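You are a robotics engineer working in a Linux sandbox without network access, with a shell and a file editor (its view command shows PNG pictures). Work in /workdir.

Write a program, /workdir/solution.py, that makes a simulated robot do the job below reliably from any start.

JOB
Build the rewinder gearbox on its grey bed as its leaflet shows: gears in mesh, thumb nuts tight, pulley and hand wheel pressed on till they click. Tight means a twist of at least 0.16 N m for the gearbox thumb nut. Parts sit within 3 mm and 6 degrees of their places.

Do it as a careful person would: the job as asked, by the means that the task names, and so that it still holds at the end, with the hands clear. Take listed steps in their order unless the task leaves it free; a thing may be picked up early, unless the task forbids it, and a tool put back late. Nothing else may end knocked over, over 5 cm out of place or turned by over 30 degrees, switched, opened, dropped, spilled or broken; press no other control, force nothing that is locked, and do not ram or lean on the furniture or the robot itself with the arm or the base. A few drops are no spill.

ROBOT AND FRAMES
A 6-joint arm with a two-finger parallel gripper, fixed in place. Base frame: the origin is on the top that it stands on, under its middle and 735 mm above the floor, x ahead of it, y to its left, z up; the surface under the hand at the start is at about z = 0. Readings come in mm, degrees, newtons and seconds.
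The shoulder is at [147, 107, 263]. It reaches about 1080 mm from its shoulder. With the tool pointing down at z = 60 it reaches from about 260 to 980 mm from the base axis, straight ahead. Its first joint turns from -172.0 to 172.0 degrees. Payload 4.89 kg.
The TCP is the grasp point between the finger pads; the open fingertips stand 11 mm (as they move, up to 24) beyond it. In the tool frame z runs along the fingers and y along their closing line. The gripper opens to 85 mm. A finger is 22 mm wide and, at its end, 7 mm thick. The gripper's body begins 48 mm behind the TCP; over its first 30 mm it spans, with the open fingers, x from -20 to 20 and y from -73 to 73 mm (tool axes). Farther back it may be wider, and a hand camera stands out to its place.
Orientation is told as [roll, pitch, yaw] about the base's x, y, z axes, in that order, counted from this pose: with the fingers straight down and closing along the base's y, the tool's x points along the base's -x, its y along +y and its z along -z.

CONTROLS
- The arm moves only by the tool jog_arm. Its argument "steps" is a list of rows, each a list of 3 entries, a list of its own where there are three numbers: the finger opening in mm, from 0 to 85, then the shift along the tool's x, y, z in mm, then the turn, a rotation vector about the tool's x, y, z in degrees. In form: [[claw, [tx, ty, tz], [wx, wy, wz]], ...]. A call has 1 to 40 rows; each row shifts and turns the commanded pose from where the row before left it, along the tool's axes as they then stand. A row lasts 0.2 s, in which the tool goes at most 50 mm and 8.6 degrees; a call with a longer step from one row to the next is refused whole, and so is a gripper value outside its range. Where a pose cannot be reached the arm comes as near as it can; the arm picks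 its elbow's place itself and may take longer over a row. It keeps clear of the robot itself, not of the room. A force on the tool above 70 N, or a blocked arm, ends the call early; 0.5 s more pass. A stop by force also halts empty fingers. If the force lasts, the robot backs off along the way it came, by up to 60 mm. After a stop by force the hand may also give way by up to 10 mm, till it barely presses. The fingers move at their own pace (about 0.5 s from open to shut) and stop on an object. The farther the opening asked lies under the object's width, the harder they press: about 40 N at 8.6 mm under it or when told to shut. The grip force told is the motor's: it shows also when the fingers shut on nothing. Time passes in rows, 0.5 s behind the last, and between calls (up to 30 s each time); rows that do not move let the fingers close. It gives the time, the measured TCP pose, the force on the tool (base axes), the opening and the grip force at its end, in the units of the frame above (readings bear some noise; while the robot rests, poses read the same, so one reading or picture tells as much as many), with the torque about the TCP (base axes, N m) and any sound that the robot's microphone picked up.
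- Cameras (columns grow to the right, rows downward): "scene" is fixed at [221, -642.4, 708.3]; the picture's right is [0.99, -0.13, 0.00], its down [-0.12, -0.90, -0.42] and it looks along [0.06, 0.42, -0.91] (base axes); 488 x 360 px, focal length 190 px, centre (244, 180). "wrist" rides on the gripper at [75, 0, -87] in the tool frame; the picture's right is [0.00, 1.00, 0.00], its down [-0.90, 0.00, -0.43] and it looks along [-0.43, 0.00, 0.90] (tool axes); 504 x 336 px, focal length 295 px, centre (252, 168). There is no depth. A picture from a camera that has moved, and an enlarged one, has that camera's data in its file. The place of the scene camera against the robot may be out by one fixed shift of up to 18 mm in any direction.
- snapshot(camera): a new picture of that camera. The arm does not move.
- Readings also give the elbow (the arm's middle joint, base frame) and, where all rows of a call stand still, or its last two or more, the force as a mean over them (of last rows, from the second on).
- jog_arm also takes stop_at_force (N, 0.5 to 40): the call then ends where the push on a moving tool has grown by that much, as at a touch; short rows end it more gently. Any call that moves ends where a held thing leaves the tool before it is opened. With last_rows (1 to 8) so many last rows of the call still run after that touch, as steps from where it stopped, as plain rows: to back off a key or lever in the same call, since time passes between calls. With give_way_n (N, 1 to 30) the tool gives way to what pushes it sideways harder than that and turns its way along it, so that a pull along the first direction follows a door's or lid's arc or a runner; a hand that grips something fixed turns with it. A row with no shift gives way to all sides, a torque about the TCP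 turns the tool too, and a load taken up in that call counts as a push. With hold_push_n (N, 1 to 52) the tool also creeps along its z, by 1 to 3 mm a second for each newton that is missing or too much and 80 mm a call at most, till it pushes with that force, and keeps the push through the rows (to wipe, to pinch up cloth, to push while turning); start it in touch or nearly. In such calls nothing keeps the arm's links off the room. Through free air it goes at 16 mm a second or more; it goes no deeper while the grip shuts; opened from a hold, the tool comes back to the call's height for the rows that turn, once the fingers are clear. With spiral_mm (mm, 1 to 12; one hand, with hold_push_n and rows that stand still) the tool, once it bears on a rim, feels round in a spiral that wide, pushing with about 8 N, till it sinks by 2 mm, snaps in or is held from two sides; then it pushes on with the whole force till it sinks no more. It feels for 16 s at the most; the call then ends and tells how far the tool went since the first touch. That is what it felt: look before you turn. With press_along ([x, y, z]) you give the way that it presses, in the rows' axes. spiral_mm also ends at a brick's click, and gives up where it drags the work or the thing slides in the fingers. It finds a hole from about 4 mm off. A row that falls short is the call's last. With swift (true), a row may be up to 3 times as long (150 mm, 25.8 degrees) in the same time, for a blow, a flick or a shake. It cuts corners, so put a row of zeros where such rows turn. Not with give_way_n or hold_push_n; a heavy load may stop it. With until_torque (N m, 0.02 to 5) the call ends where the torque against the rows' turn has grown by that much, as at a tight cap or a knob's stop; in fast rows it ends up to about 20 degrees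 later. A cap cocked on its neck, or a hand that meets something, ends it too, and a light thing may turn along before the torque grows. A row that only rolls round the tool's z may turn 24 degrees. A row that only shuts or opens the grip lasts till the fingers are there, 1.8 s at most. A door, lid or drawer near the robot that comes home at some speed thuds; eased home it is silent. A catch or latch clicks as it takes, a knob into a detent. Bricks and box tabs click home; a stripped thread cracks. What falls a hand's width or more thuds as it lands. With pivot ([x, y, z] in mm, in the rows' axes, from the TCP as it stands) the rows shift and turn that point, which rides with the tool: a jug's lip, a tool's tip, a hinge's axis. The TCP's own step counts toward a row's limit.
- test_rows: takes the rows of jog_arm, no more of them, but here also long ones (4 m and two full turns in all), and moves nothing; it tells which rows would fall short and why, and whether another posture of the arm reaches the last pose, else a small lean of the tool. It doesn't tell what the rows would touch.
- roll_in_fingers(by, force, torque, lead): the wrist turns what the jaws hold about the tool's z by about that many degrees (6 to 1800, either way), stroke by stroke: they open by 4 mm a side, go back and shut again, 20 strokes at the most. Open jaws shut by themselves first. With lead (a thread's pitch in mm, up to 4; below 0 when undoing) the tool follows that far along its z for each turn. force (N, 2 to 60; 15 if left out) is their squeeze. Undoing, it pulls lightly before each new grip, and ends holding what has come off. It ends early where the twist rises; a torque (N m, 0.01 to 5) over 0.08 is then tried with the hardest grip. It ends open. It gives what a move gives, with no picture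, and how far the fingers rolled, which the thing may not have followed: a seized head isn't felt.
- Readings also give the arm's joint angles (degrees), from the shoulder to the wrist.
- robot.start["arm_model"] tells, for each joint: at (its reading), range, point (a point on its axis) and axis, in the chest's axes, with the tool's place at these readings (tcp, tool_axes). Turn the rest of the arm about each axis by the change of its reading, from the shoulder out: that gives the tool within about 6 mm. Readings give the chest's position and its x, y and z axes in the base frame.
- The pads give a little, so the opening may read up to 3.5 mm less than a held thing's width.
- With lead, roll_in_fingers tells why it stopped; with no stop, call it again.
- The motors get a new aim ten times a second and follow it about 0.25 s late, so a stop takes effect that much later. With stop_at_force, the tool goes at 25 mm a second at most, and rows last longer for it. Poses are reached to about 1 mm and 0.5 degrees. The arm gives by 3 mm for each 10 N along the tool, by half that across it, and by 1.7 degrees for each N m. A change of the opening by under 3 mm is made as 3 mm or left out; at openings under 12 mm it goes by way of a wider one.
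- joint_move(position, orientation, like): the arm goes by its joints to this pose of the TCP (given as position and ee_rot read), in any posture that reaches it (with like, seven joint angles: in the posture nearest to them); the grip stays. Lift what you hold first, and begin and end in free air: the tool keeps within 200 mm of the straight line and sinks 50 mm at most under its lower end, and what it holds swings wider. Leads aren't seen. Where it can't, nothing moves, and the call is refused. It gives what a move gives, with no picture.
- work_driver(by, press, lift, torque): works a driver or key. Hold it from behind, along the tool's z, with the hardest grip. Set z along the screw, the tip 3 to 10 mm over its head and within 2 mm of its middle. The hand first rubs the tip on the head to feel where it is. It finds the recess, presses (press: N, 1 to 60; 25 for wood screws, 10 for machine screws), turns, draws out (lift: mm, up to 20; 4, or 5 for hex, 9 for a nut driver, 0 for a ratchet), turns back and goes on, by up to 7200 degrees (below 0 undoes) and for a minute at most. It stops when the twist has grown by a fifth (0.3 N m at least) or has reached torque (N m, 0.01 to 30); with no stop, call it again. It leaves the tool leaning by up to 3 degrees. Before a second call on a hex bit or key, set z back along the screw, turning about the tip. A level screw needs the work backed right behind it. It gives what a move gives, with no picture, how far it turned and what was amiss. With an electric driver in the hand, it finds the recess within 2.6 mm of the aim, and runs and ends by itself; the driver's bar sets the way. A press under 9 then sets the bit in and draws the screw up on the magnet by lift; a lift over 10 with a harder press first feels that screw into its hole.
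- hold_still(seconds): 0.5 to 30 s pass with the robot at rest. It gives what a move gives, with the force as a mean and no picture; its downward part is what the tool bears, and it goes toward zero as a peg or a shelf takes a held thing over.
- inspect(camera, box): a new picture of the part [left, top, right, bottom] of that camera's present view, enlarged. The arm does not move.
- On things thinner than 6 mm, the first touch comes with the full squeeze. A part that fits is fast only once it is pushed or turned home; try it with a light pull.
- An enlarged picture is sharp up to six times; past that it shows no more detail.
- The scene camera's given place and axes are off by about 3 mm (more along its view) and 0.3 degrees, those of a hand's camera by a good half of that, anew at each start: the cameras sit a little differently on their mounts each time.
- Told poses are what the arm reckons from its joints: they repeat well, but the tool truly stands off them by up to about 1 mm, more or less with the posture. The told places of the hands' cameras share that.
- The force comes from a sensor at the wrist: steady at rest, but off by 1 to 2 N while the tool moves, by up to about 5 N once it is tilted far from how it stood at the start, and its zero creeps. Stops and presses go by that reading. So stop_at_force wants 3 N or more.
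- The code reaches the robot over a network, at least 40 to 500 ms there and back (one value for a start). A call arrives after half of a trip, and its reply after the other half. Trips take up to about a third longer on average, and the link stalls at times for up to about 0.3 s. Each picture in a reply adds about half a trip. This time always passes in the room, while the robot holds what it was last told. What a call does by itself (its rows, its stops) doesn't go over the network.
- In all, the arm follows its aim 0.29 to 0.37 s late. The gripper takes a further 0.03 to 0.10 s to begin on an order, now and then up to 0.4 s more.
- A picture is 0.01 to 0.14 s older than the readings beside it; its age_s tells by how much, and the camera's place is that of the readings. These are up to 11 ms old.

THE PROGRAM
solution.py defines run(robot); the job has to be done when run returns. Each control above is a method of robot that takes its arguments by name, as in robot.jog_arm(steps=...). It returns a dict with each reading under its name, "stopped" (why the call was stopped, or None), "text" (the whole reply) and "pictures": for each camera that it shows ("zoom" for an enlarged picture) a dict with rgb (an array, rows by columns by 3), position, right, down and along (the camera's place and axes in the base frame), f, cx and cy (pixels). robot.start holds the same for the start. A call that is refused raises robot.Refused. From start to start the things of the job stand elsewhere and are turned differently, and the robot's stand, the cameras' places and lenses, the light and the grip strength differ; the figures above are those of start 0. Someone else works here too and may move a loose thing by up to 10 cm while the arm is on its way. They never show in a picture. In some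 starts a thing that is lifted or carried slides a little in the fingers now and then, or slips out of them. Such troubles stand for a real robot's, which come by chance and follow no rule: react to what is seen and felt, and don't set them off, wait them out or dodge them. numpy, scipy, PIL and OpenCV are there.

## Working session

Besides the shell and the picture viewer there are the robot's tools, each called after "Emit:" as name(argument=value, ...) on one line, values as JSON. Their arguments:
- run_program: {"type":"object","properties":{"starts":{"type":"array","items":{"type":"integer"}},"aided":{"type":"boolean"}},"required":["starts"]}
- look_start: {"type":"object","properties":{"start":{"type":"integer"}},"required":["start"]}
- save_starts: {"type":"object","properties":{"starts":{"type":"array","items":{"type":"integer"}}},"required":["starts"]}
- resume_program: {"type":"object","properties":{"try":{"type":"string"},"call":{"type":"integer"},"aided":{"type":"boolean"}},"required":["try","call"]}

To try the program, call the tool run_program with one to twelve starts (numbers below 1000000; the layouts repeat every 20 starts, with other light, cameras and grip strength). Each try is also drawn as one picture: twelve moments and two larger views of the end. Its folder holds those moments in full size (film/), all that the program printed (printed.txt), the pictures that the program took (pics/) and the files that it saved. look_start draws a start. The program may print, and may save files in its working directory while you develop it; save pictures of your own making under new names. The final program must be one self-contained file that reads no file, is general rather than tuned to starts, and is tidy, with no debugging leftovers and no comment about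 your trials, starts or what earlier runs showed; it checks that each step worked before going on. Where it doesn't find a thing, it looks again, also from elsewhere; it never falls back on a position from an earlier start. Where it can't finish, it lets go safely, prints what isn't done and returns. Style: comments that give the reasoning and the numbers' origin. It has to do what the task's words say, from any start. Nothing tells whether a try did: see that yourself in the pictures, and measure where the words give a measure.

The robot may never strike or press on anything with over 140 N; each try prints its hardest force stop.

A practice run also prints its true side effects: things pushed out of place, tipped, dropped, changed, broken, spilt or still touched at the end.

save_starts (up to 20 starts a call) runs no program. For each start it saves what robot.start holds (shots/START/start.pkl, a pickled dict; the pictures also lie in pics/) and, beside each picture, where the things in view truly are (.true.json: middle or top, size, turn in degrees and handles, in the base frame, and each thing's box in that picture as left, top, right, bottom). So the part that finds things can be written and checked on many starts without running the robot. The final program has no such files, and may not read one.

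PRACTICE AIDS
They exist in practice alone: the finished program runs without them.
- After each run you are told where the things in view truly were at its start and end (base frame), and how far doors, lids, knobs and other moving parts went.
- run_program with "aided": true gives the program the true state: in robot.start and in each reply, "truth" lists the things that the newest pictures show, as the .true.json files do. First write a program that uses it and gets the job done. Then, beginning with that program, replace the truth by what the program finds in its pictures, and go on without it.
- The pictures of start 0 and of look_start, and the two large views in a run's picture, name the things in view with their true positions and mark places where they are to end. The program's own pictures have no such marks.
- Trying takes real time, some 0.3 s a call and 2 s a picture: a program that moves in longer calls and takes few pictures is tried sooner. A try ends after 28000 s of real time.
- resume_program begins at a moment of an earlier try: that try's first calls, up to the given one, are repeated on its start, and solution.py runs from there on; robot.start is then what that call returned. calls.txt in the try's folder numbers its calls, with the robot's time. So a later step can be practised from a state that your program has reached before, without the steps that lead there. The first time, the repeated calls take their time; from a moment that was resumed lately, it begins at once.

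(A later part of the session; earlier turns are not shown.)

```bash
cd /workdir && cat src/d_parts.py src/e_find.py src/f_room.py
```

```text
# ---------------------------------------------------------------- the parts

def circle(radius, z, count):
    a = np.linspace(0, 2 * math.pi, count, endpoint=False)
    return np.stack([radius * np.cos(a), radius * np.sin(a), z + 0 * a], 1)


class Disc:
    """An upright cylinder: corners span its hull, points lie on its faces about 6 mm apart."""

    def __init__(self, radius, low, high, x=0.0):
        count = max(8, int(radius * 1.2))
        self.volume, self.middle = math.pi * radius ** 2 * (high - low), (low + high) / 2
        self.corners = np.concatenate([circle(radius, z, 20) for z in (low, high)]) + [x, 0, 0]
        wall = [circle(radius, z, count) for z in np.linspace(low, high, math.ceil((high - low) / 9) + 1)]
        face = [circle(r, high, max(6, int(r * 1.2))) for r in np.arange(radius - 6, 0, -7.0)]
        self.points = np.concatenate(wall + face + [[[0, 0, high]]]) + [x, 0, 0]


class Block:
    def __init__(self, half_x, half_y, top):
        self.volume, self.middle = 4 * half_x * half_y * top, top / 2
        self.corners = np.array([[x, y, z] for x in (-half_x, half_x) for y in (-half_y, half_y) for z in (0, top)], float)
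        x, y = (np.linspace(-h, h, math.ceil(h / 3) + 1) for h in (half_x, half_y))
        self.points = np.stack(np.meshgrid(x, y, [top]), -1).reshape(-1, 3)


class Grip:
    """A stretch of a part's axis over which it is `width` wide; the pads need `least` mm of it."""

    def __init__(self, width, low, high, least=7.0):
        self.width, self.low, self.high, self.least = width, low, high, least


class Kind:
    """A kind of part; its frame lies in the middle of its foot. It is fitted with the first of its grips
    and the fingertips at height `tips`. Once fallen, its axis rests at one of the tilts in `rests`.
    It looks the same after a turn by `period` about its z; `sweep` is room for what may be anywhere round it.
    `marked` is 1 if only its top, -1 if only its foot has a middle that stands out from its paint."""

    def __init__(self, name, colour, solids, outline, grips=(), tips=0.0, rests=(), period=0, sweep=(), marked=0):
        self.name, self.colour, self.solids, self.outline = name, colour, solids, outline
        self.grips, self.tips, self.rests, self.period, self.marked = grips, tips, rests, period, marked
        self.points = np.concatenate([solid.points for solid in (*solids, *sweep)])
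        self.corners = np.concatenate([solid.corners for solid in solids])
        self.radius, self.height = np.hypot(*self.corners.T[:2]).max(), self.corners[:, 2].max()
        self.centre = UP * np.average([k.middle for k in solids], weights=[k.volume for k in solids])
        self.either_way = len(solids) == 1          # a plain cylinder or bar has no top
        self.topple = math.degrees(math.atan2(self.radius, self.centre[2]))     # tilted less, it falls back on its foot

    def resting(self, spot, angle, tilt=0.0):
        """Its pose on a level surface, with its centre over the spot and its top tilted toward that heading."""
        R = about_z(angle) @ about_y(tilt)
        return Pose(spot - at_height(R @ self.centre, (self.corners @ R[2]).min()), R)


def spacer_kind(name, h):
    outline = Outline(rings=[(7.3, h, ALL), (4.2, h - 0.8, ALL), (7.5, 0.3, NEAR)], walls=[(7.5, 1, h - 1)])
    return Kind(name + " spacer", "white", [Disc(7.5, 0, h)], outline, [Grip(15, 0, h, min(7.0, 0.55 * h))], max(2.0, h - 22.0), (90,))


def hub_outline(low, h):
    return Outline(rings=[(4.2, h - 0.8, ALL), (6.0, h, ALL), (7.0, h - 1, FAR)], walls=[(7.0, low, h - 2)])


# All sizes were measured from enlarged pictures. The fingers take 20 mm of a part's length where
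# it has so much, and keep 2 mm over the bench or over a gear's big wheel. On the pulley they go
# down to the bench, to get both of its thin flanges. The tilts at rest follow from the shapes.
WHEEL, PINION, BY_THE_WHEEL = Disc(25.5, 0, 8), Disc(13.5, 8, 19), Grip(51, 0, 8, 4.5)
PINION_BORE = Outline(rings=[(4.2, 18.2, ALL), (5.0, 19, FAR)])
SHAFT = Kind("shaft", "steel", [Disc(4, 0, 72)],
             Outline(rings=[(2.8, 72, ALL), (4.0, 70.8, ALL)], walls=[(4.0, 40, 69)]), [Grip(8, 46, 71, 8)], 52.0, (90,))
FREE_SHAFT = Outline(rings=[*SHAFT.outline.rings, (4.0, 1.2, NEAR)], walls=[(4.0, 3, 69)])      # out of any hole
SPACERS = [spacer_kind(*k) for k in (("short", 8), ("medium", 18), ("long", 28), ("extra long", 38))]
PURPLE = Kind("purple gear", "purple", [WHEEL, PINION, Disc(7, 19, 62)], hub_outline(24, 62),
              [Grip(14, 22, 61, 10), BY_THE_WHEEL], 40.0, (109,))
GREEN, YELLOW = (Kind(colour + " gear", colour, [WHEEL, PINION], PINION_BORE, [Grip(27, 8, 19), BY_THE_WHEEL], 10.0, (90, 180))
                 for colour in ("green", "yellow"))
ORANGE = Kind("orange gear", "orange", [WHEEL, Disc(7, 8, 32)], hub_outline(10, 32),
              [Grip(14, 8, 31, 10), BY_THE_WHEEL], 12.0, (90, 128))
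GEARS = [PURPLE, GREEN, YELLOW, ORANGE]
PILLAR = Kind("pillar", "teal", [Disc(9, 0, 49)],
              Outline(rings=[(8.8, 49, ALL), (3.2, 48.2, ALL), (9.0, 0.3, NEAR)], walls=[(9.0, 1, 48)]), [Grip(18, 0, 49)], 28.0, (90,))
NUT = Kind("thumb nut", "red", [Disc(7.5, 0, 4), Disc(12.5, 4, 14)],
           Outline(rings=[(5.15, 14, ALL), (3.4, 14, ALL)]), [Grip(25, 4, 14, 4)], 2.0, (90, 180), marked=1)
PULLEY = Kind("pulley", "blue", [Disc(17, 0, 12.7), Disc(8.6, 12.7, 14)],
              Outline(rings=[(16.9, 12.6, ALL), (8.6, 14, ALL), (17.0, 0.3, NEAR)]),
              [Grip(34, 0, 12.7, 9.5)], 0.3, (90, 180), marked=-1)
HAND_WHEEL = Kind("hand wheel", "blue", [Disc(28, 0, 11), Disc(9.4, 11, 14)],
                  Outline(rings=[(27.8, 11, FAR), (9.4, 14, ALL), (28.0, 0.3, NEAR)]), [Grip(56, 0, 11, 6)], 2.0, (94, 150),
                  sweep=[Disc(26, 11, 38)])     # its black handle
COVER_HOLES = ((-100, 3.3), (-54, 7.5), (-18, 4.4), (18, 4.4), (54, 7.5), (100, 3.3))
COVER = Kind("cover", "teal", [Block(112, 16, 8)],
             Outline(rings=[(r, 8, ALL, u, 0) for u, r in COVER_HOLES],
                     lines=[((-100, v, 8), (100, v, 8)) for v in (-16, 16)]), [Grip(32, 0, 8, 4)], 2.0, period=180)
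RACK = Kind("rack", "black", [Block(70, 18, 20)], None, period=180)
RACK_HOLES, RACK_FLOOR = (-51.0, -17.0, 17.0, 51.0), 4.0
LOOSE_KINDS = [RACK, COVER, *GEARS, HAND_WHEEL, PULLEY, PILLAR, NUT, *SPACERS]
PLATE, RIDGE = Block(134, 34, 6), Block(112, 16, BED_TOP)
BED_SOLIDS = [PLATE, RIDGE] + [Disc(3, BED_TOP, STUD_TOP, u) for u in STUDS]


def tilt_of(pose):
    return math.degrees(math.acos(np.clip(pose.R[2, 2], -1, 1)))


class Part:
    """A part on the bench; score tells how well it matched, from 0 to 1 for one seen from close by."""

    def __init__(self, kind, pose, score=0.0, in_rack=False):
        self.kind, self.pose, self.score, self.in_rack = kind, pose, score, in_rack
        self.studied = self.fitted = False

    @property
    def points(self):
        return self.pose.out(self.kind.points)

    @property
    def hulls(self):
        return [self.pose.out(solid.corners) for solid in self.kind.solids]

    @property
    def place(self):
        return self.pose.out(self.kind.centre)

    @property
    def upright(self):
        return tilt_of(self.pose) < 3

    def overlaps(self, other):
        """Whether the middle of either lies within the other, as seen from above."""
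        return any(np.hypot(*(a.points - b.place)[:, :2].T).min() < 5 for a, b in ((self, other), (other, self)))


# ---------------------------------------------------------------- finding things

# Chroma of each paint, counted from the bench's, as measured in pictures.
PAINTS = {"red": (0.96, 0.18), "green": (-0.72, -0.94), "orange": (0.89, -0.80), "purple": (0.48, 1.18),
          "teal": (-1.30, 0.12), "blue": (-0.62, 1.02), "yellow": (0.08, -1.32), "white": (-0.11, 0.19)}


def ramp(value, low, high):
    return np.clip((value - low) / (high - low), 0, 1).astype(np.float32)


def paint(view, colour):
    """0 to 1 for each pixel: how well it has that colour."""
    if colour not in view.paints:
        if "all" not in view.paints:
            view.paints["all"] = against_wood(view, view.eye.wood)
        c = view.paints["all"]
        if colour == "wood":
            share = ramp(np.hypot(c[..., 0], c[..., 1]), 0.15, 0.09) * ramp(c[..., 2], -1.4, -1.0)
        elif colour == "steel":     # a quarter of it mirrors the bench
            share = (1 - paint(view, "wood")) / 0.75
        elif colour == "black":
            share = ramp(c[..., 2], -1.1, -1.5) * ramp(np.hypot(c[..., 0] + 0.1, c[..., 1] - 0.15), 0.6, 0.4)
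        else:
            size = math.hypot(*PAINTS[colour])
            way = np.array(PAINTS[colour], np.float32) / size
            depth, aside = c[..., :2] @ way / size, np.abs(c[..., :2] @ (way[::-1] * [1, -1]))
            share = ramp(depth, 0.25, 0.65) * ramp(aside / (0.04 + 0.36 * size * np.maximum(depth, 0.6)), 1.2, 0.8)
            if colour == "white":
                share *= ramp(depth, 2.6, 2.0) * ramp(c[..., 2], -1.9, -1.4)
        view.paints[colour] = share
    return view.paints[colour]


def hull_mask(view, hulls, corner=(0, 0), size=(WIDTH, HEIGHT)):
    """Which pixels of a part of the picture are covered by convex bodies (each as points)."""
    mask = np.zeros((2 * size[1], 2 * size[0]), np.uint8)
    for points in hulls:
        points = points[view.camera.into(points)[:, 2] > 8]
        if len(points) > 2:
            pixels = np.clip(2 * (view.project(points) - corner) - 0.5, -3e4, 3e4)
            cv2.fillConvexPoly(mask, cv2.convexHull((16 * pixels).astype(np.int32)), 255, cv2.LINE_8, 4)
    return cv2.resize(mask, tuple(size), interpolation=cv2.INTER_AREA).astype(np.float32) / 255


def open_pixels(view, hulls=()):
    """1 where the picture shows neither the fingers nor one of these bodies."""
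    pixels = np.stack(np.meshgrid(np.arange(2, WIDTH, 4), np.arange(2, HEIGHT, 4)), -1)
    fingers = view.behind_fingers(view.camera.p + 400 * view.rays(pixels)).astype(np.float32)
    covered = np.maximum(cv2.resize(fingers, (WIDTH, HEIGHT)), hull_mask(view, hulls))
    return (cv2.dilate(covered, np.ones((3, 3), np.uint8)) < 0.1).astype(np.float32)


def colour_share(view, part, colour):
    """How much of the part's silhouette has that colour, where the picture shows it."""
    inside = hull_mask(view, part.hulls) * view.open
    return (inside * paint(view, colour)).sum() / (inside.sum() + 20)


def crop(image, corner, size):
    return cv2.warpAffine(image, np.array([[1, 0, -corner[0]], [0, 1, -corner[1]]], float), tuple(size), flags=cv2.INTER_NEAREST)


def silhouette_score(view, kind, pose, shifts):
    """For each shift of the part on the bench: by how much more its colour fills its silhouette than
    a band round it, and how much that counts, by the share of it that can be seen."""
    pixels = view.project(pose.out(kind.corners))
    moves = view.project(pose.out(kind.corners).mean(0) + shifts) - view.project(pose.out(kind.corners).mean(0))
    band, span = math.ceil(3.5 * view.scale(pose.p)), int(np.abs(moves).max()) + 2
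    if (pixels.max(0) < 0).any() or (pixels.min(0) > [WIDTH, HEIGHT]).any() or np.ptp(pixels, axis=0).max() > 1200 or span > 300:
        return 0.0, 0.0
    corner = np.floor(pixels.min(0)).astype(int) - band
    size = np.ceil(pixels.max(0)).astype(int) + band - corner
    inside = hull_mask(view, [pose.out(solid.corners) for solid in kind.solids], corner, size)
    ring = cv2.dilate(inside, cv2.getStructuringElement(cv2.MORPH_ELLIPSE, (2 * band + 1,) * 2)) - inside
    seen = crop(view.open, corner - span, size + 2 * span)
    colour = seen * crop(paint(view, kind.colour), corner - span, size + 2 * span)
    sums = [sample(cv2.matchTemplate(image, shape, cv2.TM_CCORR), moves[None] + span + 0.5)[0] / max(shape.sum(), 1)
            for shape in (inside, ring) for image in (colour, seen)]
    return sums[0] / (sums[1] + 0.01) - sums[2] / (sums[3] + 0.01), ramp(sums[1], 0.45, 0.95) * ramp(sums[3], 0.3, 0.6)


def match_silhouette(views, kind, pose, span):
    """The best place within span mm of the pose, by all views together: (score, pose)."""
    ticks = np.unique(np.linspace(-span, span, 13))
    shifts = np.stack(np.meshgrid(ticks, ticks, [0]), -1).reshape(-1, 3)
    total, weight = np.zeros(len(shifts)), np.full(len(shifts), 0.25)
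    for view in views:
        score, share = silhouette_score(view, kind, pose, shifts)
        total, weight = total + score * share, weight + share
    best = (total / weight).argmax()
    return total[best] / weight[best], pose.shifted(shifts[best])


def blobs(view, kind):
    """Patches of the kind's colour and about its size: (middle on the bench, heading of its length)."""
    mask = (paint(view, kind.colour) * view.open > 0.5).astype(np.uint8)
    count, labels, stats, _ = cv2.connectedComponentsWithStats(mask)
    sides = np.sort(np.ptp(kind.corners, axis=0))
    for label in np.flatnonzero(stats[1:, cv2.CC_STAT_AREA] > 12) + 1:
        x, y, w, h, area = stats[label]
        pixels = np.argwhere(labels[y:y + h, x:x + w] == label)[:, ::-1] + [x + 0.5, y + 0.5]
        spots = view.on_level(pixels[::area // 400 + 1], min(kind.centre[2], kind.radius))
        area /= view.scale(spots.mean(0)) ** 2
        if 0.3 * sides[0] * sides[1] < area < 2.0 * sides[1] * sides[2]:
            length = np.linalg.eigh(np.cov(spots[:, :2].T))[1][:, 1]
            yield at_height(spots.mean(0), 0), heading(length)


def right_way_round(views, kind, pose):
    """From -1 to 1: whether the faces that close pictures show are marked or plain as this pose would have them."""
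    votes, weight = 0.0, 0.5
    for view in views:
        facing = unit(view.camera.p - pose.p) @ pose.R[:, 2]
        pixels = view.project(pose.out([circle(r, kind.height * (facing > 0), 16) for r in (1.5, 3, 4.5, 5.5, 9, 10.5)]))
        if view.scale(pose.p) > 1.5 and sample(view.open, pixels).mean() > 0.9:
            colours = chroma(sample(view.rgb, pixels))
            marked = np.mean(np.linalg.norm(colours[:4] - np.median(colours[4:], (0, 1)), axis=-1) > 0.5)
            votes, weight = votes + (2 * marked - 1) * facing * kind.marked, weight + abs(facing)
    return votes / weight


def best_rest(views, kind, spot, angle, tilts):
    """How a part near the spot stands or lies, with one of these tilts: (score, pose)."""
    def match(spot, angle, tilt, span):
        score, pose = match_silhouette(views, kind, kind.resting(spot, angle, tilt), span)
        if kind.marked and score > 0.3:
            score += 0.15 * right_way_round(views, kind, pose)
        return score - 0.03 * (tilt > 0), at_height(pose.out(kind.centre), spot[2]), angle, tilt

    whole = 180 if kind.either_way else 360
    best = max((match(spot, angle + a, tilt, 12) for tilt in tilts for a in range(0, whole, 20 if tilt % 180 else whole)), key=lambda k: k[0])
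    if best[0] > 0.2:
        turns = (-4, -2, 0, 2, 4) if kind.period else (-10, -5, 0, 5, 10) if best[3] % 180 else (0,)
        best = max((match(best[1], best[2] + a, best[3], 4) for a in turns), key=lambda k: k[0])
    return best[0], kind.resting(*best[1:])


def sightings(views, kind, inside, tilts):
    """All places where a part of this kind may be: (score, pose)."""
    tried = []
    for view in views:
        for spot, angle in blobs(view, kind):
            if inside(spot) and all(apart(spot, other) > 7 for other in tried):
                tried.append(spot)
                yield best_rest(views, kind, spot, angle, tilts)


def free_fit(views, kind, pose):
    """Fits a part's silhouettes with no surface taken for granted, for it may lean on something: (score, pose)."""
    def moved(x):
        R = pose.R @ turn(x[3:])
        return Pose(pose.out(kind.centre) + x[:3] - R @ kind.centre, R)

    score, x = climb(lambda x: match_silhouette(views, kind, moved(x), 0)[0], np.zeros(6), [3, 3, 3, 8, 8, 4 * bool(kind.period)], 250)
    return score, moved(x)


def lump(views, kind, cells, hides):
    """The middle of the biggest lump of cells (a raster in space, 2.5 mm apart) that have the kind's colour in three
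    pictures at least, and in nearly all that show them. None if it is under a tenth of the part's size."""
    seen, coloured = 0.0, 0.0
    for view in views:
        pixels = view.project(cells).reshape(-1, cells.shape[2], 2)
        shown = sample(view.open, pixels) * ~hides(view, cells).reshape(pixels.shape[:2])
        seen, coloured = seen + shown, coloured + shown * sample(paint(view, kind.colour), pixels)
    labels = ndimage.label((coloured / (seen + 1.3)).reshape(cells.shape[:3]) > 0.62)[0]
    sizes = np.bincount(labels[labels > 0], minlength=1)
    return cells[labels == sizes.argmax()].mean(0) if sizes.max() * 2.5 ** 3 > 0.1 * kind.solids[0].volume else None


def standing_shafts(views, feet):
    """A standing shaft mirrors the bench, all but its top, which is a pale spot. Of a level raster
    of places for its foot, those that have such a spot over them, and then its edges: (score, pose)."""
    tops, seen, spotted = feet + SHAFT.height * UP, 0.0, 0.0
    for view in views:
        blue, size = np.log(view.rgb[..., 2] + 4), 8 * view.f / (view.camera.p[2] - SHAFT.height)
        spot = ramp(cv2.GaussianBlur(blue, (0, 0), size / 4) - cv2.GaussianBlur(blue, (0, 0), size), 0.0, 0.25)
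        shown = view.shows(tops, 6)
        seen, spotted = seen + shown, spotted + shown * sample(spot, view.project(tops))
    share = spotted / (seen + 0.7)
    for foot in feet[(share > 0.55) & (share == ndimage.maximum_filter(share, 7))]:
        edges = [slide(view, SHAFT.outline, Pose(foot), 2)[1] for view in views if view.shows(foot + SHAFT.height * UP, 6)]
        yield 1.5 * sum(edges) / (len(edges) + 0.5), Pose(foot)


def any_pose(views, kind, centre):
    """How a part that may lie any way up lies about that centre: (score, pose)."""
    axes = [about_z(angle) @ about_y(tilt) for angle in range(0, 360, 15) for tilt in range(0, 1 if kind.period else 181, 30)]
    starts = [match_silhouette(views, kind, Pose(centre - R @ kind.centre, R), 9) for R in axes]
    fits = [free_fit(views, kind, pose) for _, pose in sorted(starts, key=lambda k: -k[0])[:8]]
    return max(fits, key=lambda k: k[0] + 0.15 * right_way_round(views, kind, k[1]))


def tent_points(half_width, half_depth, height, step=14.0):
    x, t = np.meshgrid(np.arange(-half_width, half_width + 1, step), np.linspace(-1, 1, int(height / step) * 2 + 1))
    return np.stack([x, t * half_depth, (1 - np.abs(t)) * height], -1).reshape(-1, 3)


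LEAFLET = (210.0, 96.0, 265.0)      # a tent card: half width, half depth, height


def find_leaflet(views, bed):
    """The leaflet faces the bed's +y side. It is found by the white margin along its foot and its
    sloping edges, with bare bench just outside of them. Returns (score, pose)."""
    w, d, h = LEAFLET

    def border(inset):
        foot = [(x, inset / math.hypot(d, h)) for x in np.linspace(-w + 12, w - 12, 14)]
        sides = [(side * (w - inset), t) for side in (-1, 1) for t in np.linspace(0.04, 0.3, 7)]
        return np.array([[x, -d + t * d, t * h] if t > 0 else [x, -d + inset, 0] for x, t in foot + sides])

    best = (0.0, bed @ Pose([0, 240, 0]))
    for spans, counts, inset in (((300, 130, 24), (41, 19, 13), 12), ((20, 20, 4), (11, 11, 9), 4), ((4, 4, 1), (9, 9, 5), 2)):
        u, v, angles = (np.linspace(-span, span, count) for span, count in zip(spans, counts))
        shifts = np.stack(np.meshgrid(u, v, [0]), -1).reshape(-1, 1, 3) @ bed.R.T
        start, best = best[1], (-1.0, None)
        for angle in angles:
            pose = Pose(start.p, about_z(angle) @ start.R)
            total, weight = 0.0, 0.0
            for view in views:
                on, off = (view.project(pose.out(border(k)) + shifts) for k in (inset, -inset))
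                seen = sample(view.open, on) * sample(view.open, off)
                wood = paint(view, "wood")
                total = total + seen * (sample(wood, off) - sample(wood, on)) * (0.5 + 0.5 * sample(paint(view, "white"), on))
                weight = weight + seen
            scores = (total / (weight + 0.3)).mean(1)
            if scores.max() > best[0]:
                best = (float(scores.max()), pose.shifted(shifts[scores.argmax(), 0]))
    return best


# ---------------------------------------------------------------- keeping clear

@functools.lru_cache(None)
def hand_boxes(gap):
    """The hand as boxes in the tool's axes, mirrored in y: corner, corner and the room to leave.
    The sizes are those described, and the linkage's as seen in pictures."""
    tip, g = tip_reach(gap), gap / 2
    swing = math.radians(33) - math.asin((g - 5.7) / 57.5)
    knee, heel = np.array([g + 31, tip - 51]), np.array([37 + 32 * math.cos(swing), -84 + 32 * math.sin(swing)])
    inner = 5.7 + (g - 5.7) * 29 / (tip + 33)
    shin, calf = (2 * knee + heel) / 3, (knee + 2 * heel) / 3
    return np.array([
        (-11, g, tip - 20, 11, g + 8, tip, 0),                          # fingertips
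        (-11, g, tip - 37, 11, g + 17, tip - 20, 1),                    # rest of the pads
        (-20, min(g, inner), -48, 20, g + 14, tip - 40, 1),             # inner links
        (-14, g, knee[1], 14, knee[0], tip - 37, 2),                    # outer links, in four steps
        (-14, g, shin[1], 14, max(knee[0], shin[0]), knee[1], 2),
        (-14, g, calf[1], 14, max(shin[0], calf[0]), shin[1], 2),
        (-14, -heel[0], heel[1] - 9, 14, heel[0], calf[1], 2),
        (-20, -42, -78, 20, 42, -48, 2),                                # body
        (-38, -42, -140, 38, 42, -78, 2),
        (38, -46, -104, 96, 46, -68, 5),                                # camera
    ], float)


def hand_corners(tool, gap, first=0):
    picks = [[x, y, z] for x in (0, 3) for y in (1, 4) for z in (2, 5)]
    corners = hand_boxes(gap)[first:, picks].reshape(-1, 3)
    return tool.out(np.concatenate([corners, corners * [1, -1, 1]]))


LINK_RADIUS = 44.0      # the wrist's links are 80 mm thick; the arm's model is good to some 4 mm


def arm_spine(tool):
    """Points along the middle of the wrist's links and the forearm, with the ends of their housings."""
    posture = Posture(tool)
    wrist, end, z = posture.wrist, posture.forearm_end, tool.R[:, 2]
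    middle = end + WRIST_ASIDE * along(posture.swing + 90)
    links = ((wrist + 110 * z, wrist - 20 * z, 6), (1.1 * wrist - 0.1 * middle, 1.1 * middle - 0.1 * wrist, 6),
             (middle, 1.15 * end - 0.15 * middle, 7), (end, posture.elbow, 14))
    return np.concatenate([np.linspace(*link) for link in links])


def box_distance(q, low, high):
    """Signed distance of points to boxes."""
    d = np.maximum(low - q[:, None], q[:, None] - high)
    return np.linalg.norm(np.maximum(d, 0), axis=2) + np.minimum(d.max(2), 0)


def clearance(tool, gap, points, load=None):
    """The least room in mm between the robot, with what it holds (points in the tool's axes),
    and the points; 30 stands for plenty."""
    room, q = 30.0, tool.into(points)
    near = q[(np.abs(q[:, 0] - 28) < 100) & (np.abs(q[:, 1]) < 105) & (np.abs(q[:, 2] + 58) < 112)]
    if len(near):
        boxes = hand_boxes(gap)
        near[:, 1] = np.abs(near[:, 1])
        room = min(room, (box_distance(near, boxes[:, :3], boxes[:, 3:6]) - boxes[:, 6]).min())
    if load is not None and len(q):
        room = min(room, box_distance(q, load.min(0), load.max(0)).min())
    spine = arm_spine(tool)
    tall = points[points[:, 2] > spine[:, 2].min() - LINK_RADIUS - 30]
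    return min(room, cdist(tall, spine).min() - LINK_RADIUS) if len(tall) else room


HALF_SPAN = 600.0       # the hand keeps this near to the bed; as far off stands the robot, at the bench's end


class Bench:
    """What is known to stand on the bench."""

    def __init__(self, bed):
        self.bed, self.parts = bed, []
        self.fixed = bed.out(np.concatenate([solid.points for solid in BED_SOLIDS]))
        self.hulls = [bed.out(solid.corners) for solid in BED_SOLIDS[:2]]
        self.wall = None                    # how far behind the bed the bench ends
        self.cells = level_grid(Pose(at_height(bed.p, 0), bed.R), 640, 480, 10)
        self.bare = np.zeros(self.cells.shape[:2], bool)        # where the bench's own top was seen
        self.clutter = np.zeros((0, 3))     # the outside of whatever else may stand there

    def add_leaflet(self, pose):
        points = pose.out(tent_points(*LEAFLET))
        self.fixed = np.concatenate([self.fixed, points])
        self.hulls.append(points)

    def map_clutter(self, views):
        """A point that is seen in front of bare wood is empty. What can't be shown empty that way,
        and is neither a part nor the bed or leaflet, is kept away from where there is a choice."""
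        levels = self.cells + np.arange(0, 201, 20)[:, None, None, None] * UP
        empty, seen = np.zeros(levels.shape[:3], bool), np.zeros(self.bare.shape, bool)
        for view in views:
            wood = cv2.erode(paint(view, "wood"), np.ones((3, 3))) * view.open
            empty |= [(sample(wood, view.project(k)) > 0.5) & (view.camera.into(k)[..., 2] > 8) for k in levels]
            seen |= sample(view.open, view.project(self.cells)) > 0.5
        self.bare |= empty[0]
        known = cKDTree(self.points()[:, :2]).query(self.cells[..., :2])[0] < 25
        filled = ~np.logical_or.accumulate(empty) & seen & ~known
        self.clutter = levels[filled & ~ndimage.binary_erosion(filled)] + 20 * UP
        wide = cv2.erode(self.bare.astype(np.uint8), np.ones((3, 3), np.uint8)) > 0
        self.wall = max(self.bed.into(self.cells[wide])[:, 1].max() + 15, self.bed.into(self.fixed)[:, 1].max())

    def over(self, solid, points, margin=0.0):
        """Whether the points are over that part of the bed, or within the margin of it."""
        return (np.abs(self.bed.into(points)) < solid.corners.max(0) + margin)[..., :2].all(-1)

    def ground(self, points):
        """The points dropped onto the bench or the bed."""
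        z = np.max([self.over(solid, points) * solid.corners[:, 2].max() for solid in (PLATE, RIDGE)], 0)
        return points * [1, 1, 0] + (self.bed.p[2] + z[..., None]) * UP

    def ridge_hides(self, view, points):
        sight, under = view.camera.p - points, BED_TOP - self.bed.into(points)[..., 2:]
        return (under[..., 0] > 0) & np.any([self.over(RIDGE, points + t * sight * under / sight[..., 2:]) for t in (0, 0.5, 1)], 0)

    def points(self, without=None):
        return np.concatenate([self.fixed] + [part.points for part in self.parts if part is not without])

    def points_near(self, point, without=None):
        points = self.points(without)
        return points[(np.hypot(*(points - point)[:, :2].T) < 380) | (points[:, 2] > 100)]

    def room(self, tool, gap, points, load=None):
        """The least room to these points, the bench's top and the wall; below 0 also where out of reach."""
        if not Posture(tool).reachable() or abs(self.bed.into(tool.p)[0]) > HALF_SPAN:
            return -50.0
        corners, spine = hand_corners(tool, gap, 2), arm_spine(tool)
        # test_rows takes no heed of the fingers' opening, so the open hand is kept off the forearm here.
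        if cdist(hand_corners(tool, 85.0), spine[-14:]).min() < LINK_RADIUS + 30:
            return -50.0
        room = min(clearance(tool, gap, points, load), corners[:, 2].min() - 2, spine[:, 2].min() - LINK_RADIUS - 10)
        if self.wall is not None:
            behind = max(self.bed.into(corners)[:, 1].max(), self.bed.into(spine)[:, 1].max() + LINK_RADIUS)
            room = min(room, self.wall - 12 - behind)
        return room
```

```bash
cd /workdir && cat src/g_move.py
```

```text
# ---------------------------------------------------------------- getting about and looking round

LEAST_MATCH = 0.42      # in overviews the silhouettes of real parts match by 0.5 to 0.9
SURE_MATCH = 0.63       # from close by they reach 0.67; plugs and the like stay under 0.6


def looking_at(point, R, z):
    """The tool's pose at that height from which the point shows in the middle of the picture's part over the fingers."""
    sight, camera = R @ about_y(-17) @ UP, R @ MOUNT.p
    return Pose(point + sight * (z + camera[2] - point[2]) / sight[2] - camera, R)


class Scout:
    """Moves the hand safely over the bench, and keeps the record of what stands on it."""

    def __init__(self, robot):
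        self.robot = robot
        self.arm = Arm(robot)
        self.eye = Eye(self.arm)
        self.bench = None
        self.part, self.held = None, None       # the part in the fingers, and its pose in the tool's axes
        self.width = 0.0                        # how wide it is between the pads
        self.bias = None                        # how the picture at the grasp differed from that pose
        self.misses = []                        # (colour, place) where a close look showed no such part
        self.fallen = set()                     # kinds of which one may lie any way up
        self.looked_at = None                   # the middle of the last look round

    @property
    def load(self):
        return None if self.part is None else self.held.out(self.part.kind.corners)

    def carrying_height(self):
        """Hand and load pass 16 mm over the studs and all parts."""
        return 16 + max([STUD_TOP] + [part.points[:, 2].max() for part in self.bench.parts if part is not self.part])

    def above(self, tool):
        points = np.concatenate([hand_corners(tool, self.arm.claw), arm_spine(tool) - LINK_RADIUS * UP])
        if self.part is not None:
            points = np.concatenate([points, tool.out(self.load)])
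        return tool.raised(max(0.0, self.carrying_height() - points[:, 2].min()))

    def rise(self, claw=None):
        """Lifts the hand over all parts; only there do the fingers change their opening."""
        self.arm.go(self.above(self.arm.aim))
        if claw is not None and claw != self.arm.claw:
            self.arm.set_claw(claw)

    def routes(self, start, end):
        """Ways from start to end, the plain ones first: each end may first draw back from the leaflet,
        or toward the bed, before the hand turns."""
        bed = self.bench.bed
        detours = [[NONE, -80 * bed.R[:, 1], 0.4 * at_height(bed.out([0, -60, 0]) - pose.p, 0), -170 * bed.R[:, 1]]
                   for pose in (start, end)]
        for top in (0, 220, 320):
            for i, j in sorted(itertools.product(range(4), repeat=2), key=sum):
                a, b = start.shifted(detours[0][i]), end.shifted(detours[1][j])
                a, b = (pose.raised(max(0.0, top - pose.p[2])) for pose in (a, b))
                for arc in (False, True):
                    yield between(start, a) + between(a, b, arc) + between(b, end)

    def searched_routes(self, start, end, clear):
        """Ways found by growing a tree of random clear steps from each end, till their newest tips can be joined."""
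        dice, trees = np.random.default_rng(0), ([[start]], [[end]])
        for count in range(1500):
            tree, other = trees[count % 2], trees[1 - count % 2]
            way = tree[-1 - int(len(tree) * dice.random() ** 3)]
            base = way[-1].toward(between(way[-1], other[-1][-1])[0], dice.random())
            step = between(way[-1], self.above(Pose(base.p + dice.normal(0, 20, 3), turn(dice.normal(0, 4, 3)) @ base.R)))
            if all(map(clear, step)):
                tree.append(way + step)
                link = between(trees[0][-1][-1], trees[1][-1][-1])
                if all(map(clear, link)):
                    yield trees[0][-1] + link + trees[1][-1][::-1]

    def clear_routes(self, start, end, points, search):
        """Routes that leave 10 mm of room to the points, or as much as their ends do."""
        def room(pose):
            return self.bench.room(pose, self.arm.claw, points, self.load)

        points = points[points[:, 2] > 25]
        wanted = min(11.0, room(start), room(end)) - 1
        if room(end) > -6:
            yield from (route for route in self.routes(start, end) if all(room(pose) > wanted for pose in route))
            if search:
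                yield from self.searched_routes(start, end, lambda pose: room(pose) > wanted)

    def travel(self, goal):
        """Straight up, over everything or round it, and straight down to the goal."""
        arm, known = self.arm, self.bench.points(self.part)
        start, end = self.above(arm.aim), self.above(goal)
        for points in (np.concatenate([known, self.bench.clutter]), known):
            for route in itertools.islice(self.clear_routes(start, end, points, points is known), 8):
                poses = between(arm.aim, start) + [start] + route + [end] + between(end, goal)
                if arm.allows(poses):
                    return arm.move(poses)
        raise NoWay("there is no clear way for the arm")

    def can_stand(self, poses):
        """Whether the robot's own check passes these poses, whatever it says of the way there."""
        way = between(self.arm.aim, poses[0], True)[::4] + poses
        short = self.robot.test_rows(steps=self.arm.rows(way)).get("would fall short", "")
        return all(int(row) <= len(way) - len(poses) for row in re.findall(r"\d+", short.split("(")[0]))

    # ---- the bed

    def spot_bed_from_above(self):
        """Looks outward from high up and near the robot's column, where the hand meets nothing."""
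        arm = self.arm
        arm.go(Pose(at_height(arm.aim.p, max(400.0, arm.aim.p[2])), arm.aim.R))
        first = heading(arm.pose.p - SHOULDER)
        for offset in (0, -25, 25, -50, 50, -80, 80):
            azimuth = first + offset
            for radius, lean in ((340, -8), (400, 0)):
                poses = between(arm.aim, Pose(at_height(SHOULDER + radius * along(azimuth), 400), tool_axes(azimuth, lean)), True)
                if abs(azimuth) < 100 and arm.allows(poses):
                    arm.move(poses)
                    view = self.eye.wide()
                    self.eye.wood = wood_chroma(view)
                    bed = None if self.eye.wood is None else spot_bed(view, self.eye.wood)
                    if bed is not None:
                        yield bed
                        arm.go(Pose(at_height(arm.aim.p, 400), arm.aim.R))
                    break

    def measure_bed(self, bed):
        """Pictures of the four holes with the hand turned all round and once leaning give the bed's
        place and the camera's true mount. None if they don't agree."""
        arm, eye, views = self.arm, self.eye, []
        swing = Posture(Pose(bed.p, DOWN)).swing
        for roll, z, lean in ((0, 210, 0), (-70, 130, 0), (-140, 130, 0), (-70, 150, 22),
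                              (0, 130, 0), (70, 130, 0), (140, 130, 0), (70, 190, 0)):
            pose = looking_at(at_height(bed.p, BED_TOP), tool_axes(swing - roll, lean), z)
            if not views:
                arm.move(between(arm.aim, Pose(at_height(pose.p, 400), pose.R), True))
            if not arm.allows(between(arm.aim, pose)):
                continue
            arm.go(pose)
            if not views:       # a bed that was cut off in the overview may be out by a hole or two
                wide = eye.wide()
                contrast, bed = max((hole_contrast(wide, bed @ Pose([u, 0, 0]), 14, 5) for u in range(-72, 73, 18)), key=lambda k: k[0])
                if contrast < 0.2:
                    return None
            views.append(eye.close(bed.out([[u, 0, BED_TOP] for u in HOLES]), 32))
        for _ in range(2):
            bed, error = calibrate(eye, views, bed)
        if error > 0.5:
            eye.mount = MOUNT
            return None
        return bed if np.median([label_side(view, bed) for view in views]) > 0 else bed @ Pose(NONE, about_z(180))

    # ---- the loose parts

    def stations(self, cells):
        """Poses for overviews, 45 mm higher than the leaflet, and which of the cells each one shows
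        within 39 degrees of the vertical."""
        bench, options = self.bench, []
        for radius, lean in ((300, 22), (420, 22), (540, 22), (650, 22), (720, 12), (800, 0), (860, -8)):
            for azimuth in np.arange(-100, 101, 3000 / radius):
                pose = Pose(at_height(SHOULDER + radius * along(azimuth), 310), tool_axes(azimuth, lean))
                behind = bench.bed.into([pose.p, *arm_spine(pose)[:19]])[:, 1].max()
                if Posture(pose).reachable(10) and behind < (bench.wall or 340) - 100 and abs(bench.bed.into(pose.p)[0]) < HALF_SPAN:
                    view = self.eye.blind(pose)
                    options.append((pose, view.shows(cells, 15) & (unit(view.camera.p - cells)[:, 2] > 0.78)))
        return options

    def overviews(self, cells):
        """Pictures in which each of these cells shows twice, as far as the arm can manage it."""
        self.rise(85.0)
        options, wanted, views = self.stations(cells), np.full(len(cells), 2), []
        while options:
            gains = np.array([(wanted[shown] ** 2).sum() for _, shown in options])
            if gains.max() < 6:
                break
            pose, shown = options.pop(int(np.argmax(gains / [600 + apart(k[0].p, self.arm.pose.p) for k in options])))
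            try:
                if self.bench.wall is None:
                    poses = between(self.arm.aim, pose, True)
                    if not self.arm.allows(poses):
                        continue
                    self.arm.move(poses)
                else:
                    self.travel(pose)
            except NoWay:
                continue
            views.append(self.eye.wide())
            wanted[shown] = np.maximum(wanted[shown] - 1, 0)
            options = [k for k in options if apart(k[0].p, pose.p) > 90]
        return views

    def hide_known(self, view, parts=()):
        """Leaves the fingers, the leaflet, the gearbox and these parts out of all searches in this picture."""
        parts = [*parts, *(k for k in self.bench.parts if k.fitted)]
        view.open = open_pixels(view, self.bench.hulls + [hull for part in parts for hull in part.hulls])
        return view

    def show_gearbox(self, view, kind):
        """Readies a picture for finding what lies on the gearbox: known parts are left out only where they
        show their own colour. White and steel differ from the grey bed by their brightness alone."""
        bench = self.bench
        view.open = open_pixels(view, bench.hulls[2:] + [bench.bed.out(stud.corners) for stud in BED_SOLIDS[2:]])
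        for part in bench.parts:
            if part.fitted or part.score > SURE_MATCH:
                own = paint(view, "white" if part.kind is SHAFT else part.kind.colour)
                view.open *= cv2.dilate(hull_mask(view, part.hulls), np.ones((5, 5))) * own < 0.2
        bed = cv2.dilate(hull_mask(view, bench.hulls[:2]), np.ones((5, 5))) > 0.5
        if kind.colour in ("white", "steel") and bed.any():
            pale, light = paint(view, "white"), view.paints["all"][..., 2]
            view.paints[kind.colour] = pale * np.maximum(~bed, ramp(light - np.percentile(light[bed], 40), 0.25, 0.45))
        return view

    def enter(self, found, inside):
        """Puts these parts on record, the best match first, unless another one has their place."""
        for part in sorted(found, key=lambda k: -k.score):
            if part.score >= LEAST_MATCH and inside(part.place) and not any(part.overlaps(k) for k in self.bench.parts if not k.fitted):
                self.bench.parts.append(part)

    def take_stock(self, views, inside, wanted):
        """Brings the record of the loose parts in a region up to date. A part stays on it unless bare bench shows
        in its place or something else matches clearly better. The wanted kind is also looked for lying down."""
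        def search(kind):
            tilts = kind.rests if kind is SHAFT else (0, *kind.rests) if kind is wanted else (0,)
            return [Part(kind, pose.raised(bench.bed.p[2]), score) for score, pose in sightings(views, kind, inside, tilts)]

        bench = self.bench
        views = [self.hide_known(view) for view in views]
        bench.parts = [k for k in bench.parts if k.fitted or k.kind is not SHAFT or not (inside(k.place) or k.in_rack)]
        old = [k for k in bench.parts if not k.fitted and inside(k.place)]
        bench.parts = [k for k in bench.parts if k not in old]
        found = [k for k in old if all(colour_share(view, k, "wood") < 0.5 for view in views)]
        for part in found:
            part.score = max(LEAST_MATCH, match_silhouette(views, part.kind, part.pose, 0)[0] + 0.1)
        for part in old:        # it may have been nudged
            score, pose = match_silhouette(views, part.kind, part.pose, 9)
            found.append(Part(part.kind, pose, score))
        found += [part for kind in LOOSE_KINDS for part in search(kind)]
        if wanted in self.fallen:       # it may lie against a part of its colour; a shaft has none of its own
            self.enter([k for k in found if k.score > 0.55 or k.kind is RACK], inside)
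            views = [self.hide_known(view, bench.parts) for view in views]
            found += search(wanted)
        self.enter(found, inside)
        if sum(k.fitted and k.kind is SHAFT for k in bench.parts) < len(HOLES):
            bench.parts += [Part(SHAFT, rack.pose @ Pose([x, 0, RACK_FLOOR]), rack.score, in_rack=True)
                            for rack in bench.parts if rack.kind is RACK for x in RACK_HOLES]
            if SHAFT in self.fallen:
                self.find_standing(views, inside)

    def find_standing(self, views, inside):
        """A shaft that drops straight down may stay standing, on the bench or on the bed."""
        bench = self.bench
        known = cKDTree(bench.points()[bench.points()[:, 2] > 50, :2])
        for score, pose in standing_shafts(views, bench.ground(level_grid(bench.bed, 600, 420, 2))):
            if score > LEAST_MATCH and inside(pose.p) and known.query(pose.p[:2])[0] > 4:
                log('  STANDS', pose.p, round(score, 2))
                bench.parts.append(Part(SHAFT, pose, score))

    def survey(self, wanted=None):
        """Looks over all of the bench that the arm can reach."""
        bench, bed = self.bench, self.bench.bed
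        cells = level_grid(bed @ Pose([0, -50, 0]), 560, 320, 40).reshape(-1, 3)
        reach, q = np.hypot(*(cells - SHOULDER)[:, :2].T), bed.into(cells)
        views = self.overviews(cells[(reach > 170) & (reach < 1020) & ((np.abs(q[:, 0]) > 200) | (q[:, 1] < 150))])
        if bench.wall is None:
            score, leaflet = find_leaflet([self.hide_known(view) for view in views], bed)
            if score < 0.3:
                raise Trouble("the leaflet was not found")
            bench.add_leaflet(leaflet)
        bench.parts = [part for part in bench.parts if part.fitted]
        self.take_stock(views, lambda p: apart(p, SHOULDER) < 1060 and (np.abs(bed.into(p)[:2]) < [620, 440]).all(), wanted)
        bench.map_clutter(views)
        if wanted in self.fallen:
            self.search_gearbox(wanted)

    def look_round(self, place, wanted, radius=170.0):
        cells = level_grid(Pose(at_height(place, 0)), radius, radius, 30).reshape(-1, 3)
        cells = cells[np.hypot(*(cells - place)[:, :2].T) < radius]
        self.take_stock(self.overviews(cells), lambda p: apart(p, place) < radius, wanted)
        self.looked_at = place
        if wanted in self.fallen and self.bench.over(PLATE, place, radius - 90):
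            self.search_gearbox(wanted)

    def close_views(self, place, margin, others, count):
        """Enlarged pictures of a place from close by, past the other points and from sides as different as can be had."""
        bench, views, sights = self.bench, [], [UP]
        self.rise(85.0)
        points, others = bench.points_near(place), cKDTree(others)
        poses = [self.above(looking_at(place, tool_axes(yaw, lean), 140)) for yaw in range(0, 360, 20) for lean in (-30, -10, 10, 25)]
        poses = [k for k in poses if Posture(k).reachable(8) and bench.room(k, 85, points) > 15 and self.eye.blind(k).shows(place, 40)]
        poses = [k for k in poses if clearance(k, 85, bench.clutter) > 5] or poses
        poses = [k for k in poses if others.query(np.linspace(place, (k @ MOUNT).p, 30)[3:])[0].min() > 12] or poses
        while poses and len(views) < count:
            pose = min(poses, key=lambda k: max(unit((k @ MOUNT).p - place) @ sight for sight in sights))
            poses.remove(pose)
            with contextlib.suppress(NoWay):
                self.travel(pose)
                views.append(self.eye.close(place, margin))
                sights.append(unit(views[-1].camera.p - place))
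        return views

    def search_gearbox(self, kind):
        """Looks whether a fallen part lies on the bed or on what is built there, or leans on them."""
        bench, bed = self.bench, self.bench.bed
        self.robot.tag = 'gearbox'
        bench.parts = [k for k in bench.parts if k.fitted or k.kind is not kind or k.upright and kind is SHAFT or not bench.over(PLATE, k.place)]
        views = [self.show_gearbox(view, kind) for view in self.close_views(bed.out([0, 0, 30]), 150, bench.hulls[2], 6)]
        centre = lump(views, kind, level_grid(bed, 150, 50, 2.5) + np.arange(7, 120, 2.5)[:, None, None, None] * UP, bench.ridge_hides)
        log('  LUMP', kind.name, len(views), centre, truth_near(self, kind, bed.p if centre is None else centre))
        if centre is None:
            return
        views += [self.show_gearbox(view, kind) for view in self.close_views(centre, kind.radius + kind.height / 2 + 20, bench.points(), 3)]
        score, pose = any_pose([view for view in views if not bench.ridge_hides(view, centre)], kind, centre)
        log('  ANY', round(score, 2), pose.out(kind.centre), round(tilt_of(pose)))
        if score > 0.5:
            part = Part(kind, pose, 1.0)
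            part.studied = True
            bench.parts = [k for k in bench.parts if k.fitted or k.kind is not kind or not k.overlaps(part)] + [part]

    def study(self, part):
        """Finds how a fallen part lies on the bench. Tells whether it is there."""
        bench, kind, place = self.bench, part.kind, part.place
        neighbours = [k for k in bench.parts if k is not part and k.score > SURE_MATCH and kind is SHAFT and k.kind is not SHAFT]
        views = self.close_views(place, kind.radius + kind.height / 2 + 30, bench.points(part), 3)
        views = [self.hide_known(view, neighbours) for view in views]
        spot, angle = at_height(place, bench.bed.p[2]), heading(part.pose.R[:, 0])
        rests = [best_rest(views, kind, spot, angle, (tilt,)) for tilt in (0, *kind.rests)]
        score, pose = max(rests, key=lambda k: k[0])
        free_score, free_pose = free_fit(views, kind, pose)
        log('  STUDY', kind.name, len(views), [round(k[0], 2) for k in rests], pose.out(kind.centre), 'free', round(free_score, 2), free_pose.out(kind.centre), round(tilt_of(free_pose)), truth_near(self, kind, place))
        part.pose, part.studied = free_pose if free_score > score + 0.1 else pose, True
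        return free_score > (0.55 if kind is SHAFT else SURE_MATCH)     # steel mirrors the bench

    def find_everything(self):
        for rough in self.spot_bed_from_above():
            bed = self.measure_bed(rough)
            if bed is not None:
                self.bench = Bench(bed)
                self.arm.go(Pose(at_height(self.arm.aim.p, 310), self.arm.aim.R))
                return self.survey()
        raise Trouble("the bed was not found")
```

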